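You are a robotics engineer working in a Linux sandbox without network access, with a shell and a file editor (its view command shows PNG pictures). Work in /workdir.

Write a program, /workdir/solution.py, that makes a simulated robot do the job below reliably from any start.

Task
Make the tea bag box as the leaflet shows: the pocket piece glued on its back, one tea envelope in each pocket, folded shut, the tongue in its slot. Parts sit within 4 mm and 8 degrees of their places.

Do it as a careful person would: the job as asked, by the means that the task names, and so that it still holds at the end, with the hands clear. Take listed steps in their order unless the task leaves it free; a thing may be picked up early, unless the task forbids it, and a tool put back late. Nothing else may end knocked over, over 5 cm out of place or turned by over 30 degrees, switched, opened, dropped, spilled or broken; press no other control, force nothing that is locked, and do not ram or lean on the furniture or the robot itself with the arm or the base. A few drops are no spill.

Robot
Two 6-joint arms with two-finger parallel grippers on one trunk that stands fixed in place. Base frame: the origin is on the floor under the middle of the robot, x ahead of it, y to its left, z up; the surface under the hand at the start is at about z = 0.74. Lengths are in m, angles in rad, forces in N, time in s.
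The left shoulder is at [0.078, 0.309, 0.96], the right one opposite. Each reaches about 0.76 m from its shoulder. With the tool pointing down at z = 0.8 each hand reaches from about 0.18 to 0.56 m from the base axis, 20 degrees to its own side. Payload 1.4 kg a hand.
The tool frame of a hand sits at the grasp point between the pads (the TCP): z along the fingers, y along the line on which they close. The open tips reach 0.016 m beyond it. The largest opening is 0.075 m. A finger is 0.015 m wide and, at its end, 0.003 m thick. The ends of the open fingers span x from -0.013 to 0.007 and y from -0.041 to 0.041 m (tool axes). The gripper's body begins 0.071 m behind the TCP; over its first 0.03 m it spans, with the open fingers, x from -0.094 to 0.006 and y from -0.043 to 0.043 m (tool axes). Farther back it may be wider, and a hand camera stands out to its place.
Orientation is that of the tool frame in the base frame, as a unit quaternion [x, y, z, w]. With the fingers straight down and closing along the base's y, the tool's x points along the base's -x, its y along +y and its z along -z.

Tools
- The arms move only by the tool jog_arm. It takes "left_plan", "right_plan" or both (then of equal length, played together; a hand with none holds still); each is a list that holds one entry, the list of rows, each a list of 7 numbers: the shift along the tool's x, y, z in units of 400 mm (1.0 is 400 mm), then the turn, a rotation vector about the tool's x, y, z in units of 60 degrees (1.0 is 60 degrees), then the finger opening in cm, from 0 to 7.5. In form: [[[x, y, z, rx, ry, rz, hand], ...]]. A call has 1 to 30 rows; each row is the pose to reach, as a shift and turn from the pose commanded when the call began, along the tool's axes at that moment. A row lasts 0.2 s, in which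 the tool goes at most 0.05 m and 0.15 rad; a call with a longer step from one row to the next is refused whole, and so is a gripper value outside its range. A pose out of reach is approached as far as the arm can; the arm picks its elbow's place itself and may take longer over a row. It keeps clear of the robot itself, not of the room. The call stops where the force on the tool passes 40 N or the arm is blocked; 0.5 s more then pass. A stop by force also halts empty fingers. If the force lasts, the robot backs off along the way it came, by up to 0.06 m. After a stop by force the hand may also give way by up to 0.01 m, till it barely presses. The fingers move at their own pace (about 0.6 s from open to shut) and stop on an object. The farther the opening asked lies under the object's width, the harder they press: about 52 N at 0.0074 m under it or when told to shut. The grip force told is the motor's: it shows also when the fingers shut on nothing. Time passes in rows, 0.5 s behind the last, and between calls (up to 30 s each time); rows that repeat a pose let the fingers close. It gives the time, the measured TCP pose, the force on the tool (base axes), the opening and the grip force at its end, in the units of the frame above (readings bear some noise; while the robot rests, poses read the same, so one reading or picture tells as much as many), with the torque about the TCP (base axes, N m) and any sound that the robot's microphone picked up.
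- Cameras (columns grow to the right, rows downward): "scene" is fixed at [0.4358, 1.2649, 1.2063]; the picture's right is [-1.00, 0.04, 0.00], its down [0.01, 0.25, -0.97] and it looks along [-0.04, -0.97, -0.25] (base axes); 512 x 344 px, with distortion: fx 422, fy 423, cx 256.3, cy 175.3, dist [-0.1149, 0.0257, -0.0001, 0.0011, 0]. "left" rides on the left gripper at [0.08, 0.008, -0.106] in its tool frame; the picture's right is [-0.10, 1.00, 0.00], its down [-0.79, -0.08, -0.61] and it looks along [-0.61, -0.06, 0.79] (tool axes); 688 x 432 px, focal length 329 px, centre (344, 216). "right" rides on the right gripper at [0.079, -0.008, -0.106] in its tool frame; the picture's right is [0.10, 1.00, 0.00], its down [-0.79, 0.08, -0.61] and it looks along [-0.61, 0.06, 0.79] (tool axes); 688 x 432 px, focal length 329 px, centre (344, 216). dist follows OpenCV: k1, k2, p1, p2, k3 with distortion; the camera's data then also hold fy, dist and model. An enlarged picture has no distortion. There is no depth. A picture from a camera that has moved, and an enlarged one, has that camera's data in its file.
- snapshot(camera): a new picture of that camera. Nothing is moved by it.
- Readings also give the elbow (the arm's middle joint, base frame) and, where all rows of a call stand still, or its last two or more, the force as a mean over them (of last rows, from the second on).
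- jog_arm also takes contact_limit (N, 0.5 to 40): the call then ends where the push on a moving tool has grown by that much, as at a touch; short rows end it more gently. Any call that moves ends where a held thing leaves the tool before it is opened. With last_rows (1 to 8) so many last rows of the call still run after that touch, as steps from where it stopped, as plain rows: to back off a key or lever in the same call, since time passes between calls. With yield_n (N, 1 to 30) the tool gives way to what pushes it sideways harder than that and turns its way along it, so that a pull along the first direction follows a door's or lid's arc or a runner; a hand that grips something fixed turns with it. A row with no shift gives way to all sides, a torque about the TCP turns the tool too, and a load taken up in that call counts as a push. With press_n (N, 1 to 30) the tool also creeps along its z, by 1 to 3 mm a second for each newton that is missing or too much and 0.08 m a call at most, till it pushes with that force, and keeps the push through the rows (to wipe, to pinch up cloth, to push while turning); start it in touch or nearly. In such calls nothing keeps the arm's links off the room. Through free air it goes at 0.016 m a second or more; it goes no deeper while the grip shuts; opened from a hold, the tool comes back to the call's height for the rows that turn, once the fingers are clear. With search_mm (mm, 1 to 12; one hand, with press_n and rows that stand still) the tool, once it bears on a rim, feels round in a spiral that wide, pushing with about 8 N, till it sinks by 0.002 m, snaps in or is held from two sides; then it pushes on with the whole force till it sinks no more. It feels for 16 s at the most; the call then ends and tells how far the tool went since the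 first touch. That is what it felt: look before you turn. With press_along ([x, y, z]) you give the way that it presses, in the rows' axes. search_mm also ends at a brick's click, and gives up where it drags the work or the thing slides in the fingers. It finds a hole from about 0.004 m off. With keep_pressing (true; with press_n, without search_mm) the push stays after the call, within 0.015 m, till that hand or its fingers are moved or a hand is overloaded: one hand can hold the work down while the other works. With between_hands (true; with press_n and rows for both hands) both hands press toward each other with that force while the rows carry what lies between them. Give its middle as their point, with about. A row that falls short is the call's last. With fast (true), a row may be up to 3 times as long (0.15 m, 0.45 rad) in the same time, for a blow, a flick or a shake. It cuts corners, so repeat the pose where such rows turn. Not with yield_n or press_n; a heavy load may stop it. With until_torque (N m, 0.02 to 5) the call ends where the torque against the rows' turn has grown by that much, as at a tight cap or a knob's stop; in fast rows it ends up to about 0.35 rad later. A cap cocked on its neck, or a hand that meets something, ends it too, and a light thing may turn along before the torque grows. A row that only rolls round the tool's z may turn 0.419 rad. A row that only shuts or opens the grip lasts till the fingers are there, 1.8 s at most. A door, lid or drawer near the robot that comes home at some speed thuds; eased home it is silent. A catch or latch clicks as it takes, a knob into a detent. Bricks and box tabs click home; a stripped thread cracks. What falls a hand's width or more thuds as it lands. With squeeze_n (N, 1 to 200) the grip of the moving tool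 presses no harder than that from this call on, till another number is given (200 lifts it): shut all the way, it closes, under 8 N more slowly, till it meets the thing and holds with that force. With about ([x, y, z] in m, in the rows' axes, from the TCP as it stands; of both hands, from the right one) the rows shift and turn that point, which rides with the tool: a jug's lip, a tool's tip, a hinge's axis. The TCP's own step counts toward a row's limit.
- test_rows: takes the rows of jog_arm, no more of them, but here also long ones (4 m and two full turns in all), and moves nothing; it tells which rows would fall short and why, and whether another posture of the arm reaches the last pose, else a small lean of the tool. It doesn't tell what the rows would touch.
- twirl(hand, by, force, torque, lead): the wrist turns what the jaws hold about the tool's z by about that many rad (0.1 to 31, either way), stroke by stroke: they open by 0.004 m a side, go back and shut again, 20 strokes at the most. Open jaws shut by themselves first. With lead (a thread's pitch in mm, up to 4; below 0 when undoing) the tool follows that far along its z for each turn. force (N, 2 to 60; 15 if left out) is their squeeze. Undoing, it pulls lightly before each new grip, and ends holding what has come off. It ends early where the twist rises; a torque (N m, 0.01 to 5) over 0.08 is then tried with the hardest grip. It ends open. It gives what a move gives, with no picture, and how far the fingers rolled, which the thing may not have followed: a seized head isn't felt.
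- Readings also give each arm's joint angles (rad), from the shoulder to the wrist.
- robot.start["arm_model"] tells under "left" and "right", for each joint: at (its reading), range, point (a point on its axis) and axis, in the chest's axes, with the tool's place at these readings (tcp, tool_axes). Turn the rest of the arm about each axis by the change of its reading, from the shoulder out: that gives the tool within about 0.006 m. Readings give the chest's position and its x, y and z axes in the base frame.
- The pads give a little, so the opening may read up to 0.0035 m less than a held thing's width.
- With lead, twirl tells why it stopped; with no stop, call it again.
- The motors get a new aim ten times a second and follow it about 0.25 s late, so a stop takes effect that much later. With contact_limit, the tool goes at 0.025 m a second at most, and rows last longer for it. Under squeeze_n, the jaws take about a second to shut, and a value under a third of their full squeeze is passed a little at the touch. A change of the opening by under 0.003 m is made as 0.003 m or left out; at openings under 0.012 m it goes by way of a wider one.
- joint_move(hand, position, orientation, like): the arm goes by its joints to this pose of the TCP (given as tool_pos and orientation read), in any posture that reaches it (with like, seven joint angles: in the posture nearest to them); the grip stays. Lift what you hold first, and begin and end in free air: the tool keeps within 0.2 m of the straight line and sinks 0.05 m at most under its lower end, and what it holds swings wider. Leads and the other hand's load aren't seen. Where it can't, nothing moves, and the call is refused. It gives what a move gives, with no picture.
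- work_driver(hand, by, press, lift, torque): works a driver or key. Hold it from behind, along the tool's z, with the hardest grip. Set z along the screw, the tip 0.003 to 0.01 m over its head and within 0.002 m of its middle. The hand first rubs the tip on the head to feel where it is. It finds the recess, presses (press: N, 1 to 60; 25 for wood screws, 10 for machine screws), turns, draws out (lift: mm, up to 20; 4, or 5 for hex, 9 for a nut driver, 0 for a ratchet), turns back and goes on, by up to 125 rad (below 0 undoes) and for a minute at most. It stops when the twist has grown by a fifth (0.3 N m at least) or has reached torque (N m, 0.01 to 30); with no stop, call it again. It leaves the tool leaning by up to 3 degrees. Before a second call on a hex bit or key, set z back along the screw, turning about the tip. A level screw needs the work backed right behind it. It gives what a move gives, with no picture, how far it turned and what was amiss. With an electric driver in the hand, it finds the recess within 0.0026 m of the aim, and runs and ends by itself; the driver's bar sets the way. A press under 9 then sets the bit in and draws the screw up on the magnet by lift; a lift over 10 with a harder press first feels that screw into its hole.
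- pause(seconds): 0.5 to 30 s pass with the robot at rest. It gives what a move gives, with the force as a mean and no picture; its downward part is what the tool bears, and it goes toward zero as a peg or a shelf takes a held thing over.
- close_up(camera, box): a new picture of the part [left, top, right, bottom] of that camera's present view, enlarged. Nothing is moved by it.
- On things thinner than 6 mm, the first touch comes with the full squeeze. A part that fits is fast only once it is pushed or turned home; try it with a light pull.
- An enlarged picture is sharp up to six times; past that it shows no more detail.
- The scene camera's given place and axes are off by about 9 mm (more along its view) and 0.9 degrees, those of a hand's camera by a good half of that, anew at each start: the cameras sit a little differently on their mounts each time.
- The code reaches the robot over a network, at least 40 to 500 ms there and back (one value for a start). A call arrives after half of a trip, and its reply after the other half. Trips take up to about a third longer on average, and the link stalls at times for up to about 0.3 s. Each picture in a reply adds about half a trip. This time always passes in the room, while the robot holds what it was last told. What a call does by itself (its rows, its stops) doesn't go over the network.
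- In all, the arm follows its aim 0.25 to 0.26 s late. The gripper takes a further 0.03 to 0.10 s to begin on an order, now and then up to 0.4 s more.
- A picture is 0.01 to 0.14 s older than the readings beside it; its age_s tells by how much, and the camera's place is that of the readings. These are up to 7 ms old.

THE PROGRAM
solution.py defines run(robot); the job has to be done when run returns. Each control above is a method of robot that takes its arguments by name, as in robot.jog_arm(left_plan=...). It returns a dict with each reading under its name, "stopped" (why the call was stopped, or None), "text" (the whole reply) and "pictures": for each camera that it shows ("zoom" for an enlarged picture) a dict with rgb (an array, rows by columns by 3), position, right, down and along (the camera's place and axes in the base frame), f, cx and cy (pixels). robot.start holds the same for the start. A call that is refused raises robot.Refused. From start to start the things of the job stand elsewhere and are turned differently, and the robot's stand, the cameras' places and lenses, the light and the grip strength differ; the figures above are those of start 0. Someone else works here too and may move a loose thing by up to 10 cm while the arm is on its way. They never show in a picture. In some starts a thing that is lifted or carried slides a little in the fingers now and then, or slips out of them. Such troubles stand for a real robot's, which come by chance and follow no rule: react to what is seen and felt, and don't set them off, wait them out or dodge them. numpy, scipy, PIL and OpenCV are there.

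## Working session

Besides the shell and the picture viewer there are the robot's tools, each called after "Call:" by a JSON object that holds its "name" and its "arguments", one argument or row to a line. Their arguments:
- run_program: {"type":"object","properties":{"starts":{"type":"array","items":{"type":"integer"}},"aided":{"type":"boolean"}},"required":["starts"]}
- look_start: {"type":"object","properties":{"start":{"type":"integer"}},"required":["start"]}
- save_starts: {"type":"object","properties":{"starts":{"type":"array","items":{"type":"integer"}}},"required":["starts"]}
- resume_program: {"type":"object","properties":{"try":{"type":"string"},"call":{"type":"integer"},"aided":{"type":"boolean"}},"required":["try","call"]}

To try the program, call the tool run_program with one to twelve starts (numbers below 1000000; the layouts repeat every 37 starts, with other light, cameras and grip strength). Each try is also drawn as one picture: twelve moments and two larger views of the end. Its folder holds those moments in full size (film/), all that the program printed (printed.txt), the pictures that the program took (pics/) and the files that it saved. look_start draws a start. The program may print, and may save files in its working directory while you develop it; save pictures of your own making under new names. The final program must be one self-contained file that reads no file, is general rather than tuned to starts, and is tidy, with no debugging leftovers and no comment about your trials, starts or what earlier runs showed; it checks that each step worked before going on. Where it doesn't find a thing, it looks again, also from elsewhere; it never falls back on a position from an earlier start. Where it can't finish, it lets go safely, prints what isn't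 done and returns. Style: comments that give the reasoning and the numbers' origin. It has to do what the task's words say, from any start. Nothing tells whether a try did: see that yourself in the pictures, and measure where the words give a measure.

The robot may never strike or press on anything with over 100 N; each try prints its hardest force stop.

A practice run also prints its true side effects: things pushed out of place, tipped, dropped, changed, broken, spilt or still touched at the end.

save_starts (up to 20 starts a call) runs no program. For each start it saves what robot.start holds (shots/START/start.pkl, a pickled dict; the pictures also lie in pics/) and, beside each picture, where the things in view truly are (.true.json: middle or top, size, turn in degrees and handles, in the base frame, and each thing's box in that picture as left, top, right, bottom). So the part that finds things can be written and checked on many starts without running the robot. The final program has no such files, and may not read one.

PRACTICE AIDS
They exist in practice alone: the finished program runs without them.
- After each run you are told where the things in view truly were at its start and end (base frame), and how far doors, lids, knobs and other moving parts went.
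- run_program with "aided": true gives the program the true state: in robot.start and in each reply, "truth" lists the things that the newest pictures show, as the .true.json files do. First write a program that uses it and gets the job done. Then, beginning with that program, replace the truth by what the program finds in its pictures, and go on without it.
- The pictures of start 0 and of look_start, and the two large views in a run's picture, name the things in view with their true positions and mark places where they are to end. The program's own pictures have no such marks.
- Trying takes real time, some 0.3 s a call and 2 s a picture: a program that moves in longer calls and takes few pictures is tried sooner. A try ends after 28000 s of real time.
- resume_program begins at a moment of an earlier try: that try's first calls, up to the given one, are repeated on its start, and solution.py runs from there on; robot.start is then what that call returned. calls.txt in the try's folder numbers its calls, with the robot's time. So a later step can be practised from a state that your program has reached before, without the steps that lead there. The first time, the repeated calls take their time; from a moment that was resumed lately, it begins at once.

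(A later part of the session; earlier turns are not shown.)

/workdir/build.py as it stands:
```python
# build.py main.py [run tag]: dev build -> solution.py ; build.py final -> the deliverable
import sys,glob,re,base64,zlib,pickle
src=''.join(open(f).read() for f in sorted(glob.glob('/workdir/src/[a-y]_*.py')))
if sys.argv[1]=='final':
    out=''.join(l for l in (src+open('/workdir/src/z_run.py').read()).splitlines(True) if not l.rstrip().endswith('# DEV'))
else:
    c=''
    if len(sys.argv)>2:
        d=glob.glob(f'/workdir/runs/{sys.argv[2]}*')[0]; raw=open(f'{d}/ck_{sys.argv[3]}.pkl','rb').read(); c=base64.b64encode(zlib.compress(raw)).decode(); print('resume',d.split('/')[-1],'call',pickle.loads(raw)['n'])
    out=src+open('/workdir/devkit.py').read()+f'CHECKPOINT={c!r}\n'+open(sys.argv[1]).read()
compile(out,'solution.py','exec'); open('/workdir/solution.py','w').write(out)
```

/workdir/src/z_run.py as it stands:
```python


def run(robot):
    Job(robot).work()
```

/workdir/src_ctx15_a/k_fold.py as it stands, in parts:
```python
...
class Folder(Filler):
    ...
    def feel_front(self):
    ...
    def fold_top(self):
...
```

```bash
cd /workdir && cat src/k_fold.py
```

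```text
# ------------------------------------------------------------------------------------------------
# Steps 6 to 9: folding. The box lies across the robot, and each hand works on the wing on its own
# side with the tips of its shut fingers, leaning outward so that the two hands keep apart.
# ------------------------------------------------------------------------------------------------
ASIDE = Pose(vec(-11, 0, 0))        # the fingers keep to the far half of the tongue, so that the near half is seen
SPRUNG = 54         # degrees; where a crease comes to rest after it has been folded square
STRIP = -38         # u of the bare strip of the piece's plate, where a fingertip holds the box down


def leaning(box, point, lean):
    """The tool's pose with TIP at a point of the box's frame, the fingers' ends along the creases,
    the camera toward the robot and the hand leaning toward +u."""
    R = about(Y, lean) @ pointing(-90 * np.sign(box.R[1, 0]))
    return box @ Pose(point - R @ TIP, R)


def resting(box, u, w, lean):
    """The same with the lower edge of the fingers' ends at u and w."""
    return leaning(box, vec(u, 0, w) - about(Y, lean) @ vec(3 * np.sign(lean), 0, 0), lean)


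def pushing(box, angles, crease, distance, lean, gap=0.0):
    """The same with the fingers' ends (6 mm thick together) on the outside of the front or the flap,
    at a distance from its crease. While the panel is less steep than the fingers' flank (which
    tapers by 14 degrees), its far edge lies on the flank instead."""
    (u, way), end = CREASES[crease], FRONT_END if crease == FRONT else CREASES[TONGUE][0]
    R = about(Y, -way * max(angles[crease - 1] + angles[crease], 104 - abs(lean)))
    offset = vec(u + way * distance - end, 0, -gap - 3 * abs(R[:, 2] @ about(Y, lean)[:, 0]))
    return leaning(box, panel_frames(angles)[crease + 1] @ vec(end, 0, -CARD) + R @ offset, lean)


def between(*stations, step=10):
    """Angles on the way through these, at most step degrees apart."""
    way = [np.array(stations[0], float)]
    for station in stations[1:]:
        way += list(np.linspace(way[-1], station, int(np.abs(way[-1] - station).max() / step) + 2)[1:])
    return way


class Folder(Filler):
    def folding_hands(self, box):
        """The hand on the front's side and the one on the top's."""
        return (self.left, self.right) if box.R[1, 0] > 0 else (self.right, self.left)

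    def fold_ease(self, box):
        front, top = self.folding_hands(box)
        poses = {front: ((195, 32, 45), (150, 25, 45), (100, 95, 45), (75, 60, 45), (28, 38, 48)),
                 top: ((-160, 55, -50), (-116, 10, -50), (-116, 10, 25), (-104, 2, 22), (-100, 45, 22), (STRIP, 0, -35),
                       (-50, 70, -45), (-25, 50, -26), (-20, 38, 3), (-60, 75, 0))}
        # The more the elbow is stretched, the more the joints' friction makes the hand jerk up and down.
        elbow = top.chain.inverse(leaning(box, vec(-20, 0, 38), 3))[0][2]
        return min(1.5 * elbow - 0.15, *(self.room.ease(
            arm, [leaning(box, vec(u, 0, w), lean) for u, w, lean in poses[arm]], ("box", "table"), 0.0) for arm in poses))

    def seat_envelopes(self):
        """Tipped steeply over its bottom crease, the box lets the envelopes slide home. Their tails are then
        at u = -24.5, so none of their colours may show on the bare strip behind that."""
        folding = self.places(self.fold_ease, [(55, 125), (-125, -55)])
        pose = self.take_box_to([[p, tipped(p, BOTTOM, 30), tipped(p, BOTTOM, 57)] for p in folding + self.places()])[0]
        self.tip_box(pose, BOTTOM, 57)
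        self.set_down(pose)
        view = self.place_for_folding()
        for name, (_, floor) in zip(ORDER, LEDGES):
            shares = [sample(view.mask(name), view.pixels(self.where["box"] @ np.array([vec(u, v, floor + 2.5) for v in range(-20, 21, 2)])), 0).mean() for u in range(-22, -36, -2)]; note("  tail", name, np.array(shares), tr("box", "envelope"))  # DEV
            behind = self.where["box"] @ np.array([vec(-31, v, floor + 2.5) for v in range(-20, 21, 2)])
            if sample(view.mask(name), view.pixels(behind), 0).mean() > 0.4:
                raise Trouble(f"the {name} envelope has not slid home")

    def place_for_folding(self):
        """See to it that the box lies well for both hands, and take a picture of it from over the strip."""
        if self.fold_ease(self.where["box"]) < 0.7:
            folding = self.places(self.fold_ease, [(55, 125), (-125, -55)])
            if not folding or self.fold_ease(self.where["box"]) < 0.5 * self.fold_ease(folding[0]):
                self.set_down(self.take_box_to([[p] for p in folding])[0])
        arm, holder = self.folding_hands(self.where["box"])
        holder.opening = arm.opening = 0
        self.park(arm)
        self.room.travel(holder, leaning(self.where["box"], vec(STRIP - 10, 0, 75), -35))
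        view = self.look(holder)
        self.sight(view, "box")
        self.measure_creases(view)
        return view

    def hold_down(self, arm, u, w, lean, force):
        """Set the shut fingertips on a level part of the box and press."""
        pose = resting(self.where["box"], u, w, lean)
        arm.creep(pose.shifted(Z * 0.004), step=0.012)
        arm.settle()
        if not arm.press(force, 0.012):
            raise Trouble("the fingertips have not met the box")
        note("  holding", arm.hand, (arm.pose.p - pose.p) @ self.where["box"].R / MM, arm.force)  # DEV

    def sweep(self, arm, crease, *stations):
        """Push a wing through these stations: the angles of its two creases, the fingertips' distance
        from the outer one, and the hand's lean. A wing that has been folded before starts further on."""
        least = (*stations[0][:2], -np.inf, -np.inf)
        for *pair, distance, lean in between(*np.maximum(stations, least)):
            angles = self.angles.copy()
            angles[crease - 1:crease + 1] = pair
            arm.creep(pushing(self.where["box"], angles, crease, distance, lean), step=0.012)
            if DEBUG: self.robot.snapshot(camera=arm.hand); note(np.array(pair), distance, tr(*HING), arm.force)  # DEV

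    def fold_front(self):
        """One hand holds the box down. The other comes under the front and pushes the bottom up until
        it meets the piece; it slides down the upright front, folds that over and stays on it."""
        arm, holder = self.folding_hands(self.where["box"])
        self.hold_down(holder, STRIP, 0.8, -35, 3)
        self.measure_creases(self.look(holder), 1)
        box, (bottom, front) = self.where["box"], self.angles[:2]
        start = pushing(box, self.angles - 12 * np.eye(5)[BOTTOM], FRONT, 70, 45)
        self.room.travel(arm, start.shifted(box.R @ vec(42, 0, 10)))
        arm.creep(start, step=0.02)
        self.sweep(arm, FRONT, (bottom - 12, front, 70, 45), (bottom + 5, front + 2, 70, 45), (90, 8, 70, 45),
                   (90, 12, 22, 45), (90, 58, 20, 45), (90, 78, 20, 48))
        self.hold_down(arm, 28, 38, 48, 4)
        self.angles[:2] = 90, 90
        holder.go(holder.goal @ back(0.07), step=0.01)
        self.measure_creases(self.look(holder), 2)

    def fork(self, lean, gap, top=None):
        """The fingers on either side of the tongue, their ends short of its crease by gap; with top, the
        wing is taken to have that angle."""
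        angles = self.angles if top is None else (0, 0, top, 0, 0)
        crease = panel_frames(angles)[FLAP + 1] @ vec(CREASES[TONGUE][0], 0, -CARD / 2)
        return leaning(self.where["box"], crease, lean) @ back(gap * MM)

    def measure_wing(self, arm):
        """From the inner side the tongue stands out against the table. It is small, so it is measured
        in a close-up, starting from several angles."""
        arm.opening = 2
        arm.go(self.fork(15, 45), step=0.015)
        view, box = self.look(arm), self.where["box"]
        zoom = self.enlarge(view, box @ panel_frames(self.angles)[FLAP + 1] @ np.array([vec(-118, v, 0) for v in (-19, 19)]))
        fits = [locate_box([view, zoom], box, np.r_[self.angles[:TONGUE], guess], UNMOVED, (1, 1, 4, 2, 15)) for guess in (5, 50, 90)]
        box, angles, share = max(fits, key=lambda entry: entry[2])
        note("  wing", *[x for f in fits for x in (np.round(f[1][2:]), f[2])], tr(*HING))  # DEV
        if share < 0.5:
            raise Trouble("the tongue is not to be made out")
        self.angles = np.minimum(angles, 100)       # beyond that the tongue is lost against the flap
        self.put("box", box)

    def crease_tongue(self, arm):
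        """It is taken between the fingertips and turned up; then the outer finger wipes it over and presses
        it down to about 160 degrees, from where it springs back to a right angle."""
        def wipe(u, w, lean):
            """The outer finger's inner edge at w, and at u from the crease of the flat flap."""
            return leaning(self.where["box"], vec(CREASES[TONGUE][0] + u, 0, w) + about(Y, lean) @ vec(6, 0, 0), lean)

        def st(tag): note(tag, tr(*HING), arm.force, ((self.where["box"].inv() @ arm.pose @ TIP) / MM + (116, 0, 0)))  # DEV
        lean = max(-50, self.angles[TOP:].sum() - 90)
        arm.opening = 1.6
        arm.go(self.fork(lean, 40), step=0.015)
        arm.creep(self.fork(lean, 14), step=0.015)
        arm.settle()
        self.measure_creases(self.look(arm), 2)
        arm.creep(self.fork(lean, 1.5), step=0.005)
        arm.fingers(0.3, squeeze_n=200)
        arm.creep(self.fork(22, 1.5), step=0.02)
        # The inner finger feels for the flap on the table, and then keeps just clear of it.
        arm.fingers(1.2)
        arm.creep(wipe(-3.5, 8, 15))
        arm.settle()
        if not arm.press(2, 0.012):
            raise Trouble("the fingertips have not met the flap")
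        w = 2 + (self.where["box"].inv() @ arm.pose @ TIP - about(Y, 15) @ vec(6, 0, 0))[2] / MM
        if DEBUG: self.robot.snapshot(camera=arm.hand); st(w)  # DEV
        arm.trim = np.zeros(6)
        arm.creep(wipe(-2, w, 15), wipe(5.5, w, 15), step=0.003)
        arm.settle()
        if DEBUG: self.robot.snapshot(camera=arm.hand); st("over")  # DEV
        arm.creep(wipe(5.5, w, 6), step=0.006)
        arm.settle()
        arm.press(4, 0.008)
        if DEBUG: self.robot.snapshot(camera=arm.hand); st("pressed")  # DEV
        arm.trim = np.zeros(6)
        arm.go(wipe(-4, w + 4, 10), wipe(-6, 25, 12), step=0.005)
        self.angles[TOP:] = 5, 0, 90

    def raise_wing(self, arm):
        """By the tongue, so far that it stays at about 13 degrees. The crease's friction keeps the tongue on
        the side it came from, so it is turned to a right angle again as the wing goes back."""
        arm.creep(self.fork(8, 16), step=0.015)
        arm.settle()
        arm.creep(self.fork(8, 2.5))
        arm.fingers(0, squeeze_n=8)
        arm.creep(self.fork(13, 2.5, 15), self.fork(22, 2.5, 38), self.fork(18, 2.5, 15), step=0.01)
        arm.fingers(1.6)
        arm.go(self.fork(18, 15, 15), step=0.008)
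        self.angles[TOP:TONGUE] = 13, 1

    def bend_tongue(self):
        """The tongue goes into its slot only if it stays at about a right angle, and the wing has to
        stand so high that a finger gets under it."""
        arm = self.folding_hands(self.where["box"])[1]
        for _ in range(8):
            self.measure_wing(arm)
            if self.angles[TONGUE] < 75:
                self.crease_tongue(arm)
            elif self.angles[TOP] < 9:
                self.raise_wing(arm)
            else:
                return
        raise Trouble("the tongue does not stay bent")

    def sight_slot(self, view, spread):
        slot = self.slot
        sights = [(view, shape, colour, lambda x, shape=shape, camera=view.camera: (slot.nudged(x) @ shape.points, camera))
                  for shape, colour in ((SLIT, "dark"), (OVAL, "white"))]
        x, shares = fit(sights, spread, ROUGH)
        note("  slot", shares, x[:3] @ slot.R / MM, np.degrees(x[5]))  # DEV
        if shares.max() < 0.5:
            raise Trouble("the slot is not to be made out")
        self.slot = slot.nudged(x)

    def feel_front(self):
        box = self.where["box"]
        arm = self.folding_hands(box)[1]
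        self.slot = Pose(box @ vec(-15.5, 0, 37.5), about(Z, box.yaw))
        arm.opening = 0
        arm.go(leaning(box, vec(-60, 0, 75), 0), step=0.015)
        arm.creep(resting(self.slot, -12, 12, 0), step=0.03)
        self.sight_slot(self.look(arm), (0.01, 0.01, 0.002, 1e-4, 1e-4, 0.03))
        arm.creep(resting(self.slot, -12, 3, 0))
        arm.settle()
        if not arm.press(2, 0.012):
            raise Trouble("the fingertips have not met the box")
        note("  front at", self.slot.inv() @ arm.pose @ TIP / MM, arm.force)  # DEV
        self.slot = self.slot.shifted(Z * (arm.pose @ TIP - self.slot.p)[2])
        arm.go(resting(self.slot, -12, 15, 0))

    def fold_top(self):
        box = self.where["box"]
        holder, arm = self.folding_hands(box)
        arm.opening = 0
        arm.go(leaning(box, vec(-50, 0, 85), -10), leaning(box, vec(-140, 0, 50), -45), step=0.015)
        self.measure_creases(self.look(arm), (1, 1, 5, 5, 2))
        box, (top, flap) = self.where["box"], self.angles[TOP:TONGUE]
        start = pushing(box, self.angles, FLAP, 21.5, -45)
        start = start.shifted(Z * max(0, TABLE + 0.003 - (start @ TIP)[2]))
        arm.creep(start.shifted(box.R @ vec(-15, 0, 0)), step=0.012)
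        arm.settle()
        arm.creep(start)
        self.sweep(arm, FLAP, (top + 5, flap + 1, 21.5, -45), (30, 5, 21.5, -45), (90, 6, 21.5, -45), (93, 15, 21.5, -45), (92, 60, 21.5, -26))

    def slot_gap(self, arm):
        """How much of the slot's width (mm) shows black ahead of the tongue."""
        view = self.look(arm)
        bare = copy.copy(view)
        bare.hidden = view.hidden.copy()
        bare.hide(self.slot @ (np.array([(u, v, w) for u in (-9, 7) for v in (-14, 14) for w in (1, 4)]) * MM))
        self.sight_slot(bare, (0.003, 0.003, 0.0002, 1e-4, 1e-4, 0.01))
        side, across = np.sign((self.slot.inv() @ view.camera.p)[1]), np.arange(-3, 5, 0.1)
        grid = self.slot @ (np.array([[(u, side * v, 0) for u in across] for v in np.arange(2, 16, 0.5)]) * MM)
        zoom = self.enlarge(view, grid.reshape(-1, 3))
        red = sample(cv2.GaussianBlur(zoom.rgb[..., 0].astype(np.float32), (0, 0), 1.5), zoom.pixels(grid), 255)
        black, profile = np.percentile(red, 1), red[:10].mean(0)
        note("   profile", black, np.round(profile[::4]))  # DEV
        return 0.1 * np.sum(profile < black + 0.3 * (np.median(profile[across > 3]) - black))

    def tuck(self):
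        """With the fingers 14 mm apart, the rear one presses the flap down and carries it along by friction, and
        the front one is hooked over the tongue. The tongue leaves 2.7 mm of the slot's width free: what shows
        of that tells where its tip is. False if it does not find the slot."""
        arm = self.folding_hands(self.slot)[1]

        def hook(u, w, lean=3):
            """The rear finger's inner edge at u and w."""
            return leaning(self.slot, vec(u, 0, w) + about(Y, lean) @ vec(7, 0, 0), lean) @ ASIDE

        def step(u, w):
            arm.creep(hook(u, w), step=0.004)
            arm.settle(0.001, 2)
            gap = self.slot_gap(arm)
            at = (self.slot.inv() @ arm.pose @ TIP - about(Y, 3) @ vec(7, 0, 0)) / MM
            note("  tuck", u, w, at, "gap", gap, tr(*HING), arm.force)  # DEV
            return at[0], at[2], gap

        def find_slot():
            """The tip is lined up at w = 9, just above the front. At 5.4 it is either 2 mm deep in the slot, or it
            bears on the rim, and then it drops in as it is moved on. Returns the finger's u."""
            u = -11.5
            for _ in range(12):
                at, w, gap = step(u, 9)
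                if 0.3 < gap < 2.5:
                    at, w, gap = step(at + gap - 0.3, 5.4)
                    for _ in range(4):
                        if w < 6.1 and 0.3 < gap < (1.9 if arm.clicks == clicks else 3):
                            return at
                        at, w, gap = step(at + (gap - 1 if gap > 0.3 else -1.5), 5.4)
                    arm.creep(hook(at, 9))
                u = at + (gap - 1.2 if gap > 0.3 else -1.8)

        arm.opening, clicks = 1.4, arm.clicks
        arm.creep(hook(-11, 11, -26), hook(-10, 9.5, -12), hook(-10, 9.5, 0), step=0.004)
        u = find_slot()
        # The flap is taken down, and forward until the tongue stands upright, but no farther than to the click.
        for du, w in () if u is None else ((0.5, 4.4), (1, 3.4), (2.5, 3.4), (4, 3.2), (5.5, 3), (7, 3)):
            if arm.clicks > clicks:
                break
            arm.creep(hook(u + du, w))
            if 1: self.robot.snapshot(camera=arm.hand); note("  home", du, w, self.slot.inv() @ arm.pose @ TIP / MM, tr(*HING))  # DEV
        if u is not None:
            arm.press(4 if arm.clicks > clicks else 10, 0.006)
        arm.go(arm.goal.shifted(Z * 0.04), step=0.005)
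        return u is not None

    def is_shut(self, arm):
        """Whether the flap stays down over the slot's edge, by its white print."""
        view = self.look(arm)
        share = max(locate([view], PRINT, "white", self.slot @ Pose(vec(u, 0, 1.5)), (0.004, 0.004, 0.001, 0.01, 0.01, 0.04))[1]
                    for u in (-12, -6, 0, 6, 12))       # the light box follows the fingers a little as they let go
        note("  shut", 0.0, share, arm.clicks, tr(*HING))  # DEV
        return share > 0.5

    def shut(self):
        self.place_for_folding()
        holder, arm = self.folding_hands(self.where["box"])
        self.fold_front()
        ck(self, "front")  # DEV
        self.bend_tongue()
        ck(self, "bent")  # DEV
        self.feel_front()
        for _ in range(3):
            self.fold_top()
            ck(self, "over")  # DEV
            if self.tuck() and self.is_shut(arm):
                self.angles = SHUT.copy()
                self.put("box", self.where["box"])
                holder.go(holder.goal.shifted(Z * 0.012), holder.goal.shifted(Z * 0.012) @ back(0.06), step=0.006)
                if self.is_shut(arm):
                    return
                break
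            self.angles[TOP:TONGUE] = SPRUNG
        raise Trouble("the tongue has not caught in its slot")
```

```bash
cd /workdir && grep -n '' runs/097_start14/out.txt | sed -n '/DONE put the green/,/DONE put the purple/p' | grep -v ' ease \| held \| sight ' | cut -c1-260 | head -50
```

```text
183:#579 t731 DONE put the green envelope in box=[329.  81. 741.]/168.0/0 piece=[330.  79. 759.]/169.0/0 envelope=[323.  51. 746.]/165.0/1 envelope=[ 350. -191.  782.]/-87.0/90 envelope=[ 440. -186.  782.]/-87.0/90 glue=[542. 312. 814.]/-95.0/0
184:#579 t731 == checkpoint s5
185:#579 t731   places 1.5
186:#579 t731   box [('left', 1), ('left', 3), ('left', 4), ('left', 5), ('left', 7), ('right', 2), ('right', 6)] ([334.7  69.9 741.5] mm, [ 0.   0.  66.6] deg)
190:#598 t757   shut on box 0.0677 9.5 [1.5 0.2 1.8]
192:#606 t767   tipped box=[324.  62. 768.]/156.0/29 envelope=[311.  33. 760.]/153.0/24 envelope=[ 350. -191.  782.]/-87.0/90 envelope=[ 440. -186.  782.]/-87.0/90 bottom=0.2 top=23.1 flap=6.1 front=0.7 tongue=-0.0 [-0.7 2.9 2.2]
195:#616 t783   creases 0.9598 ([332.5  72.9 741.6] mm, [ 0.4 -0.4 66.9] deg) [-1.23 1.86 6.61 2.5 -2.13] box=[324.  69. 741.]/157.0/0 bottom=0.4 front=0.6 top=6.9 flap=1.3 tongue=-0.0
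199:#633 t804   shut on yellow 0.0557 6.3 [-0.6 -0.8 -0.2]
201:#634 t805   lay ([429.3  39.2 742.5] mm, [  0.    0.  120.4] deg) 25
204:#645 t822   places 1.5
205:#645 t822   box [('left', 1), ('left', 3), ('left', 5), ('left', 7), ('right', 2), ('right', 6)] ([327.8  78.6 741.5] mm, [ 0.   0.  71.9] deg)
209:#660 t846   shut on box 0.0677 9.2 [-0.7 0.5 1.6]
211:#667 t855   tipped box=[317.  71. 768.]/162.0/29 envelope=[308.  39. 760.]/159.0/23 envelope=[421.  36. 742.]/-149.0/0 envelope=[ 440. -186.  782.]/-87.0/90 bottom=0.4 top=22.8 flap=6.2 front=0.6 tongue=-0.0 [-0.9 3. 2.7]
214:#676 t868   creases 0.9646 ([325.3  81.7 741.7] mm, [ 0.6 -0.1 72.5] deg) [-0.94 1.52 5.58 4. -2.25] box=[317.  78. 741.]/162.0/0 bottom=0.2 front=0.7 top=6.9 flap=1.3 tongue=-0.0
218:#701 t898   table at 737.9048 [-0.2 -1.7 5.3]
219:#704 t902   shut on yellow 0.0554 7.1 [-0.4 -0.6 2.4]
221:#717 t915   unmoved 0 0.6543
223:#717 t915   hover 0.0269 2.4101 [ 2.26 -0.83 0.36]
224:#725 t922   unmoved 0 0.6549
226:#725 t922   hover 0.0269 1.1244 [1.12 0.02 0.1 ]
227:#733 t930   unmoved 0 0.7023
229:#733 t930   hover 0.0 0.6098 [-0.55 0.24 0.77]
230:#733 t930 box=[317.  78. 741.]/162.0/0 envelope=[308.  44. 746.]/160.0/2 envelope=[303.  36. 766.]/162.0/9 envelope=[ 440. -186.  782.]/-87.0/90
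232:#746 t943   depth 9.1083 box=[319.  81. 742.]/162.0/1 envelope=[310.  48. 747.]/160.0/2 envelope=[311.  58. 759.]/162.0/3 envelope=[ 440. -186.  782.]/-87.0/90
233:#746 t943   roof yellow 0.0
234:#748 t947 box=[319.  81. 741.]/162.0/0 envelope=[310.  48. 746.]/160.0/2 envelope=[311.  58. 753.]/162.0/3 envelope=[ 440. -186.  782.]/-87.0/90
235:#748 t947 DONE put the yellow envelope in box=[319.  81. 741.]/162.0/0 piece=[320.  79. 759.]/163.0/0 envelope=[310.  48. 746.]/160.0/2 envelope=[311.  58. 753.]/162.0/3 envelope=[ 440. -186.  782.]/-87.0/90 glue=[542. 312. 814.]/-95.0/0
236:#748 t947 == checkpoint s6
237:#748 t947   places 1.5
238:#748 t947   box [('left', 1), ('left', 3), ('left', 4), ('left', 7), ('right', 2), ('right', 6)] ([355.1  74.4 741.5] mm, [ 0.   0.  73.5] deg)
242:#767 t974   shut on box 0.0677 9.5 [-0.9 0.7 0. ]
244:#775 t984   tipped box=[346.  68. 769.]/163.0/29 envelope=[337.  35. 759.]/161.0/23 envelope=[328.  22. 760.]/154.0/26 envelope=[ 440. -186.  782.]/-87.0/90 bottom=0.2 top=21.6 flap=7.3 front=0.6 tongue=-0.0 [-1.8 1.6 1.6]
247:#786 t1001   creases 0.9525 ([353.1  77.7 741.7] mm, [ 0.6 -0.3 73.8] deg) [-0.88 1.81 5.6 4.75 -3.19] box=[345.  74. 741.]/164.0/0 bottom=0.4 front=0.7 top=6.8 flap=1.3 tongue=-0.0
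251:#805 t1025   shut on purple 0.0557 7.0 [0. 0.5 0.3]
253:#806 t1026   lay ([433.    8.2 742.5] mm, [  0.    0.  115.1] deg) 25
256:#816 t1042   places 1.5
257:#816 t1042   box [('left', 1), ('left', 3), ('left', 4), ('left', 5), ('left', 7), ('right', 2), ('right', 6)] ([336.6  72.1 741.5] mm, [ 0.   0.  70.7] deg)
262:#842 t1074   shut on box 0.0677 9.6 [-0.8 0.5 0.4]
264:#850 t1084   tipped box=[325.  63. 768.]/160.0/30 envelope=[315.  29. 759.]/159.0/22 envelope=[306.  17. 758.]/151.0/22 envelope=[424.   5. 742.]/-155.0/0 bottom=0.4 top=23.7 flap=5.9 front=0.7 tongue=-0.0 [0. 1.7 3.2]
267:#860 t1100   creases 0.9231 ([335.2  75.5 741.4] mm, [ 0.5 -0.3 71. ] deg) [-1.05 1.48 6.24 3.54 -4.09] box=[327.  72. 741.]/161.0/0 bottom=0.2 front=0.6 top=6.8 flap=1.3 tongue=-0.0
273:#897 t1139   table at 737.8067 [-1. -1.4 7. ]
274:#900 t1143   shut on purple 0.0554 7.1 [-1.8 -1.5 3.6]
276:#907 t1150   unmoved 0 0.8055
278:#907 t1150   hover 0.018 1.4515 [ 1.39 -0.37 0.71]
279:#913 t1156   unmoved 0 0.8209
281:#913 t1156   hover 0.018 0.3472 [ 0.02 -0.32 -0.7 ]
282:#919 t1161   unmoved 0 0.7953
284:#919 t1161   hover 0.0 0.3384 [0.19 0.26 0.51]
285:#919 t1161 box=[327.  72. 741.]/161.0/0 envelope=[316.  36. 746.]/160.0/2 envelope=[307.  25. 751.]/152.0/2 envelope=[314.  35. 775.]/160.0/8
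287:#932 t1174   depth 5.5113 box=[327.  74. 741.]/160.0/0 envelope=[316.  38. 746.]/159.0/1 envelope=[307.  27. 751.]/151.0/1 envelope=[319.  53. 766.]/160.0/4
```

```bash
cd /workdir && sed -n '/DONE slide the env/,$p' runs/097_start15/out.txt | grep -v ' ease \| held \| sight \|profile\|  slot ' | sed 's/box=\[[^]]*\][^ ]* //' | cut -c1-190 | head -90
```

```text
#779 t920 DONE slide the envelopes home piece=[351.  77. 759.]/-4.0/0 envelope=[353.  67. 745.]/-4.0/0 envelope=[352.  67. 754.]/-4.0/0 envelope=[351.  67. 763.]/-4.0/0 glue=[531. 334. 814.]
#779 t920 == checkpoint s8
#783 t924   creases 0.9689 ([363.1  83.8 740.4] mm, [  0.7   0.1 -93.4] deg) [25.78 1.62 9.81 2.7 -0.58] top=10.4 flap=1.1 tongue=0.0 bottom=25.8 front=0.4
#800 t940   holding left [ 1.77 0.85 -0.62] [-1.5 2.8 8.1]
#802 t942   creases 0.9604 ([363.1  83.1 739.5] mm, [  0.7   0.4 -93.3] deg) [25.81 1.3 9.54 3.04 -0.49] top=10.4 flap=1.1 tongue=0.0 bottom=25.8 front=0.4
#849 t987   holding right [-2.69 -1.73 -0.63] [ 0.6 -3.9 9.1]
#852 t991   creases 0.9551 ([364.9  85.1 740.7] mm, [  0.8   0.3 -92.8] deg) [91.85 88.58 10.07 2.62 -0.77] bottom=93.5 front=87.2 flap=1.1 tongue=0.0 top=10.4
#852 t991 == checkpoint front
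#856 t994   wing [9. 3. 7.] 0.7816 [9. 3. 9.] 0.7822 [ 9. 4. 105.] 0.4277 bottom=93.5 front=87.2 tongue=0.0 flap=1.1 top=10.4
#866 t1005   creases 0.9115 ([364.   85.5 740.7] mm, [  0.4   0.4 -92.8] deg) [91.09 89.07 9.7 1.77 7.63] tongue=0.0 bottom=93.5 front=87.2 flap=1.1 top=10.4
#910 t1046   wing [5. 0. 5.] 0.2834 [ 5. -0. 96.] 0.9128 [ 5. -0. 96.] 0.9195 bottom=93.5 front=87.2 tongue=95.6 flap=-0.6 top=5.2
#935 t1070   wing [14. 1. 4.] 0.3148 [12. 6. 90.] 0.9388 [13. 6. 94.] 0.9315 bottom=93.5 front=87.2 tongue=91.6 flap=1.3 top=13.7
#935 t1070 == checkpoint bent
#951 t1085   front at [-12.36 -1.53 0.39] [-0.2 -0.5 4.5]
#955 t1090   creases 0.9349 ([362.6  85.5 740. ] mm, [  0.4   0.1 -93.1] deg) [92.37 87.82 12.74 2.43 90. ] bottom=93.5 front=87.2 tongue=91.6 flap=1.3 top=13.7
#978 t1112 == checkpoint over
#1000 t1130   tuck -11.5 9 [-9.47 11.95 9.08] gap 4.2 front=87.2 bottom=93.5 top=32.4 tongue=91.6 flap=30.3 [-1.1 1.6 -0.7]
#1005 t1133   tuck -6.4693 9 [-7.39 10.64 8.34] gap 4.2 front=87.2 bottom=93.5 top=32.4 tongue=91.6 flap=30.3 [ 1.4 -0.1 1.4]
#1009 t1136   tuck -4.3854 9 [-5.34 11.81 8.9 ] gap 4.2 front=87.2 bottom=93.5 top=32.4 tongue=91.6 flap=30.3 [-1.6 0.9 -0.9]
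#1013 t1138   tuck -2.3364 9 [-2.72 11.5 8.9 ] gap 4.2 front=87.2 bottom=93.5 top=32.4 tongue=91.6 flap=30.3 [-0.9 1.2 0.5]
#1018 t1142   tuck 0.278 9 [ 0.87 11.17 9.11] gap 4.1 front=87.2 bottom=93.5 top=32.4 tongue=91.6 flap=30.3 [-1.5 0.4 0.1]
#1022 t1144   tuck 3.7674 9 [ 3.21 11.03 9.15] gap 4.2 front=87.2 bottom=93.5 top=32.4 tongue=91.6 flap=30.3 [-0.9 1.5 0.1]
#1026 t1147   tuck 6.2085 9 [ 6.75 11.43 9.51] gap 4.1 front=87.2 bottom=93.5 top=32.4 tongue=91.6 flap=30.3 [-1.9 1.5 0.2]
#1030 t1149   tuck 9.6534 9 [10.67 11.74 9.15] gap 4.0 front=87.2 bottom=93.5 top=32.4 tongue=91.6 flap=30.3 [-2. 1.2 0. ]
#1034 t1152   tuck 13.4687 9 [13.86 11.54 9.03] gap 4.1 front=87.2 bottom=93.5 top=32.4 tongue=91.6 flap=30.3 [-2.4 1.1 1.8]
#1039 t1156   tuck 16.7562 9 [17.2 11.8 8.74] gap 4.1 front=87.2 bottom=93.5 top=32.4 tongue=91.6 flap=30.3 [-1.1 1.6 0.9]
#1043 t1158   tuck 20.1003 9 [19.98 11.6 8.5 ] gap 4.1 front=87.2 bottom=93.5 top=32.4 flap=30.3 tongue=91.6 [-1.6 1.2 1. ]
#1048 t1162   tuck 22.8779 9 [21.88 9.32 7.72] gap 4.1 front=87.2 bottom=93.5 top=32.4 flap=30.3 tongue=91.6 [ 1.2 -0.1 -0.5]
#1052 t1169   creases 0.7267 ([362.6  92.4 740.5] mm, [ -0.3  -0.2 -93.5] deg) [91.6 88.88 42.89 52.69 90. ] bottom=93.5 front=87.2 tongue=91.6 flap=30.3 top=32.4
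#1076 t1191 == checkpoint over
#1098 t1208   tuck -11.5 9 [-11.03 12.34 8.82] gap 4.2 bottom=93.5 front=87.2 tongue=91.6 top=32.7 flap=43.3 [-1.4 1.5 0. ]
#1103 t1211   tuck -8.0293 9 [-7.09 11.43 9.19] gap 4.2 front=87.2 bottom=93.5 tongue=91.6 top=32.7 flap=43.3 [-1.7 2.1 0.1]
#1107 t1214   tuck -4.0899 9 [-4.6 10.66 9.08] gap 4.2 front=87.2 bottom=93.5 tongue=91.6 top=32.7 flap=43.3 [ 0.1 -0.4 0.2]
#1112 t1218   tuck -1.6007 9 [-1.51 12.21 8.96] gap 4.2 front=87.2 bottom=93.5 tongue=91.6 top=32.7 flap=43.3 [-1.9 2.3 0. ]
#1117 t1221   tuck 1.4926 9 [ 0.52 11.07 9.21] gap 4.1 front=87.2 bottom=93.5 tongue=91.6 top=32.7 flap=43.3 [-1.8 1.7 1. ]
#1121 t1224   tuck 3.4154 9 [ 2.86 10.96 9.08] gap 4.2 front=87.2 bottom=93.5 top=32.7 tongue=91.6 flap=43.3 [-1. 1.6 -0.3]
#1127 t1228   tuck 5.8613 9 [ 5.53 11.15 8.78] gap 4.1 front=87.2 bottom=93.5 top=32.7 tongue=91.6 flap=43.3 [ 0.4 -1.4 -0.2]
#1131 t1231   tuck 8.4312 9 [ 8.85 11.07 9.23] gap 4.1 front=87.2 bottom=93.5 top=32.7 tongue=91.6 flap=43.3 [-1.3 0.7 1.4]
#1135 t1233   tuck 11.7497 9 [12.17 11.48 8.42] gap 4.1 front=87.2 bottom=93.5 top=32.7 tongue=91.6 flap=43.3 [-1.5 1.2 0.4]
#1139 t1236   tuck 15.0685 9 [15.56 11.42 8.93] gap 4.1 front=87.2 bottom=93.5 top=32.7 tongue=91.6 flap=43.3 [-1.5 1.4 -0.4]
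#1143 t1238   tuck 18.4582 9 [18.36 11.95 8.71] gap 4.0 front=87.2 bottom=93.5 top=32.7 tongue=91.6 flap=43.3 [-1.6 2.3 0.3]
#1148 t1241   tuck 21.1554 9 [21.47 11.36 8.95] gap 4.1 front=87.2 bottom=93.5 top=32.7 tongue=91.6 flap=43.3 [0.7 0.5 0.8]
#1153 t1250   creases 0.8061 ([362.7  91.4 741.5] mm, [ -0.4   0.  -93.5] deg) [91.88 89.29 39.07 49.43 90. ] bottom=93.5 front=87.2 tongue=91.6 flap=43.3 top=32.7
#1177 t1272 == checkpoint over
#1200 t1290   tuck -11.5 9 [-10.6 11.51 9.13] gap 4.2 front=87.2 bottom=93.5 tongue=91.6 top=32.5 flap=43.3 [-0.9 0.7 0.2]
#1205 t1294   tuck -7.6031 9 [-7.79 11.29 8.7 ] gap 4.2 front=87.2 bottom=93.5 tongue=91.6 top=32.5 flap=43.3 [-1. 2.6 0.2]
#1209 t1296   tuck -4.7861 9 [-4.98 10.46 8.44] gap 4.2 front=87.2 bottom=93.5 tongue=91.6 top=32.5 flap=43.3 [-1.8 1.5 1.5]
#1215 t1300   tuck -1.9804 9 [-0.45 11.86 9.44] gap 4.1 front=87.2 bottom=93.5 tongue=91.6 top=32.5 flap=43.3 [-1.2 1.1 -0.8]
#1222 t1305   tuck 2.4491 9 [ 2.33 11. 8.75] gap 4.2 front=87.2 bottom=93.5 top=32.5 tongue=91.6 flap=43.3 [-1.5 1.4 -0.2]
#1226 t1308   tuck 5.3285 9 [ 4.67 11.85 8.68] gap 4.2 front=87.2 bottom=93.5 top=32.5 tongue=91.6 flap=43.3 [-1. 1.3 -0.4]
#1232 t1312   tuck 7.6701 9 [ 8.84 11.21 9.7 ] gap 4.1 front=87.3 bottom=93.5 top=32.5 tongue=91.6 flap=43.3 [0.1 0. 1.3]
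#1237 t1315   tuck 11.7392 9 [11.44 11.48 9.73] gap 4.1 front=87.2 bottom=93.5 top=32.5 tongue=91.6 flap=43.3 [-0.2 -0.5 0.5]
#1241 t1318   tuck 14.3442 9 [13.9 11.47 8.35] gap 4.1 front=87.2 bottom=93.5 top=32.5 tongue=91.6 flap=43.3 [-0.5 1.7 -0.3]
#1247 t1322   tuck 16.804 9 [17.99 10.75 8.8 ] gap 4.1 front=87.2 bottom=93.5 top=32.5 tongue=91.6 flap=43.3 [1.5 0.6 0.3]
#1251 t1325   tuck 20.8888 9 [21.2 10.95 9.15] gap 4.1 front=87.2 bottom=93.5 top=32.5 tongue=91.6 flap=43.3 [-1.6 1.8 -0.2]
#1255 t1327   tuck 24.1039 9 [23.62 10.54 9.45] gap 4.1 front=87.2 bottom=93.5 top=32.5 tongue=91.6 flap=43.3 [-1.9 0.9 1.5]
#1256 t1330 TROUBLE fold the box shut the tongue has not caught in its slot piece=[350.  78. 759.]/-4.0/0 envelope=[352.  69. 745.]/-4.0/0 envelope=[351.  69. 754.]/-4.0/0 envelope=[349.  69
#1259 t1334    !! ['left hand out of reach, approached as far as the arm can: row 4 (row 4: the arm would meet the other arm; short by 0.005 m and 0.0 rad)']
#1268 t1349   spot left box 0.2381 ([661.4 604.6 741.8] mm, [  -0.    -0.2 -154.2] deg)
#1271 t1353   spot right box 0.2381 ([661.4 604.6 741.8] mm, [  -0.    -0.2 -154.2] deg)
#1274 t1356   spot left box 0.2381 ([661.4 604.6 741.8] mm, [  -0.    -0.2 -154.2] deg)
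#1278 t1360   spot right box 0.4447 ([363.7  82.7 739.7] mm, [ -0.1   0.8 -92.7] deg)
#1281 t1364   spot left box 0.4447 ([363.7  82.7 739.7] mm, [ -0.1   0.8 -92.7] deg)
#1285 t1369   spot right box 0.4447 ([363.7  82.7 739.7] mm, [ -0.1   0.8 -92.7] deg)
#1288 t1373   spot left box 0.4447 ([363.7  82.7 739.7] mm, [ -0.1   0.8 -92.7] deg)
#1291 t1378   spot right box 0.4447 ([363.7  82.7 739.7] mm, [ -0.1   0.8 -92.7] deg)
#1294 t1382   spot left box 0.4447 ([363.7  82.7 739.7] mm, [ -0.1   0.8 -92.7] deg)
#1298 t1387   spot right box 0.4447 ([363.7  82.7 739.7] mm, [ -0.1   0.8 -92.7] deg)
#1302 t1391   spot left box 0.4447 ([363.7  82.7 739.7] mm, [ -0.1   0.8 -92.7] deg)
#1302 t1391 TROUBLE fold the box shut the box is not to be seen piece=[349.  78. 759.]/-4.0/0 envelope=[351.  69. 745.]/-4.0/0 envelope=[350.  69. 754.]/-4.0/0 envelope=[348.  69. 763.]/-4.0
#1302 t1391 end cpu 80.0774
```

```bash
cd /workdir && cat > m43.py <<'E'
def main(job):
    globals()['DEBUG']=True
    job.feel_front(); job.fold_top()
E
python3 build.py m43.py 097_start15 bent; ls runs/097_start15/pics | wc -l;  ls runs/097_start15/pics | tail -150 | head -30; grep -n 'snapshot\|close_up' runs/097_start15/calls.txt | awk -F: '$1>930 && $1<1010' | cut -c1-100
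```

```text
resume 097_start15 call 935
488
379_zoom.json
379_zoom.png
380_zoom.json
380_zoom.png
381_zoom.json
381_zoom.png
385_left.json
385_left.png
386_zoom.json
386_zoom.png
388_right.json
388_right.png
389_zoom.json
389_zoom.png
390_zoom.json
390_zoom.png
391_zoom.json
391_zoom.png
395_right.json
395_right.png
396_zoom.json
396_zoom.png
397_zoom.json
397_zoom.png
398_zoom.json
398_zoom.png
402_left.json
402_left.png
412_left.json
412_left.png
934:934 1070.5 s snapshot
935:935 1070.7 s close_up
940:940 1075.5 s snapshot
955:955 1089.6 s snapshot
999:999 1130.2 s snapshot
1000:1000 1130.4 s close_up
1004:1004 1133.4 s snapshot
1005:1005 1133.6 s close_up
1008:1008 1135.9 s snapshot
1009:1009 1136.1 s close_up
```

Call:
{"name": "resume_program", "arguments": {
  "try": "097_start15",
  "call": 935,
  "aided": true
}}

```text
start 15: the program ran to its end; ended at 1121 s after 65 calls; force stops 0; side effects: cozy front is still touched; picture: runs/098_start15/film.png
truly, at the start (base frame, m): tea bag box middle [0.495, 0.071, 0.741], turned -112.0 degrees; pleated pocket piece middle [0.389, 0.332, 0.792], turned -89.0 degrees; tea envelope middle [0.566, -0.199, 0.782], turned -92.0 degrees; tea envelope middle [0.386, -0.191, 0.782], turned -92.0 degrees; tea envelope middle [0.476, -0.195, 0.782], turned -92.0 degrees; craft glue middle [0.532, 0.333, 0.814], turned -89.0 degrees; glue board middle [0.447, 0.332, 0.765], turned -89.0 degrees; tea bag box front middle [0.376, 0.119, 0.741], turned to 0.0 degrees (shut 90.0, open 0.0); sachet board middle [0.476, -0.195, 0.753], turned -92.0 degrees
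truly, at the end (base frame, m): tea bag box middle [0.351, 0.076, 0.741], turned -4.0 degrees; pleated pocket piece middle [0.35, 0.078, 0.759], turned -4.0 degrees; tea envelope middle [0.352, 0.069, 0.745], turned -4.0 degrees; tea envelope middle [0.351, 0.069, 0.754], turned -4.0 degrees; tea envelope middle [0.35, 0.069, 0.763], turned -4.0 degrees; tea bag box bottom middle [0.349, 0.032, 0.76], turned to 93.5 degrees (shut 90.0, open 0.0); tea bag box front middle [0.351, 0.077, 0.778], turned to 87.2 degrees (shut 90.0, open 0.0); tea bag box tongue middle [0.357, 0.166, 0.79], turned to 91.6 degrees (shut 90.0, open 0.0); tea bag box top middle [0.355, 0.139, 0.751], turned to 31.8 degrees (shut 90.0, open 0.0); tea bag box flap middle [0.357, 0.163, 0.775], turned to 30.7 degrees (shut 90.0, open 0.0); glue board middle [0.447, 0.332, 0.765], turned -89.0 degrees; sachet board middle [0.476, -0.195, 0.753], turned -92.0 degrees; craft glue middle [0.531, 0.334, 0.814], turned -89.0 degrees; leaflet middle [0.791, 0.012, 0.873], turned -75.0 degrees
truly, parts that move: tea bag box front turns from 90 (shut) to 0 (open) degrees: 0 at the start, -0.1 to 87.3 on the way, 87.2 at the end; tea bag box bottom turns from 90 (shut) to 0 (open) degrees: 0 at the start, 0 to 93.5 on the way, 93.5 at the end; tea bag box top turns from 90 (shut) to 0 (open) degrees: 0 at the start, 0 to 65.2 on the way, 31.8 at the end; tea bag box flap turns from 90 (shut) to 0 (open) degrees: 0 at the start, -1.3 to 66.1 on the way, 30.7 at the end; tea bag box tongue turns from 90 (shut) to 0 (open) degrees: 0 at the start, 0 to 168.3 on the way, 91.6 at the end
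```

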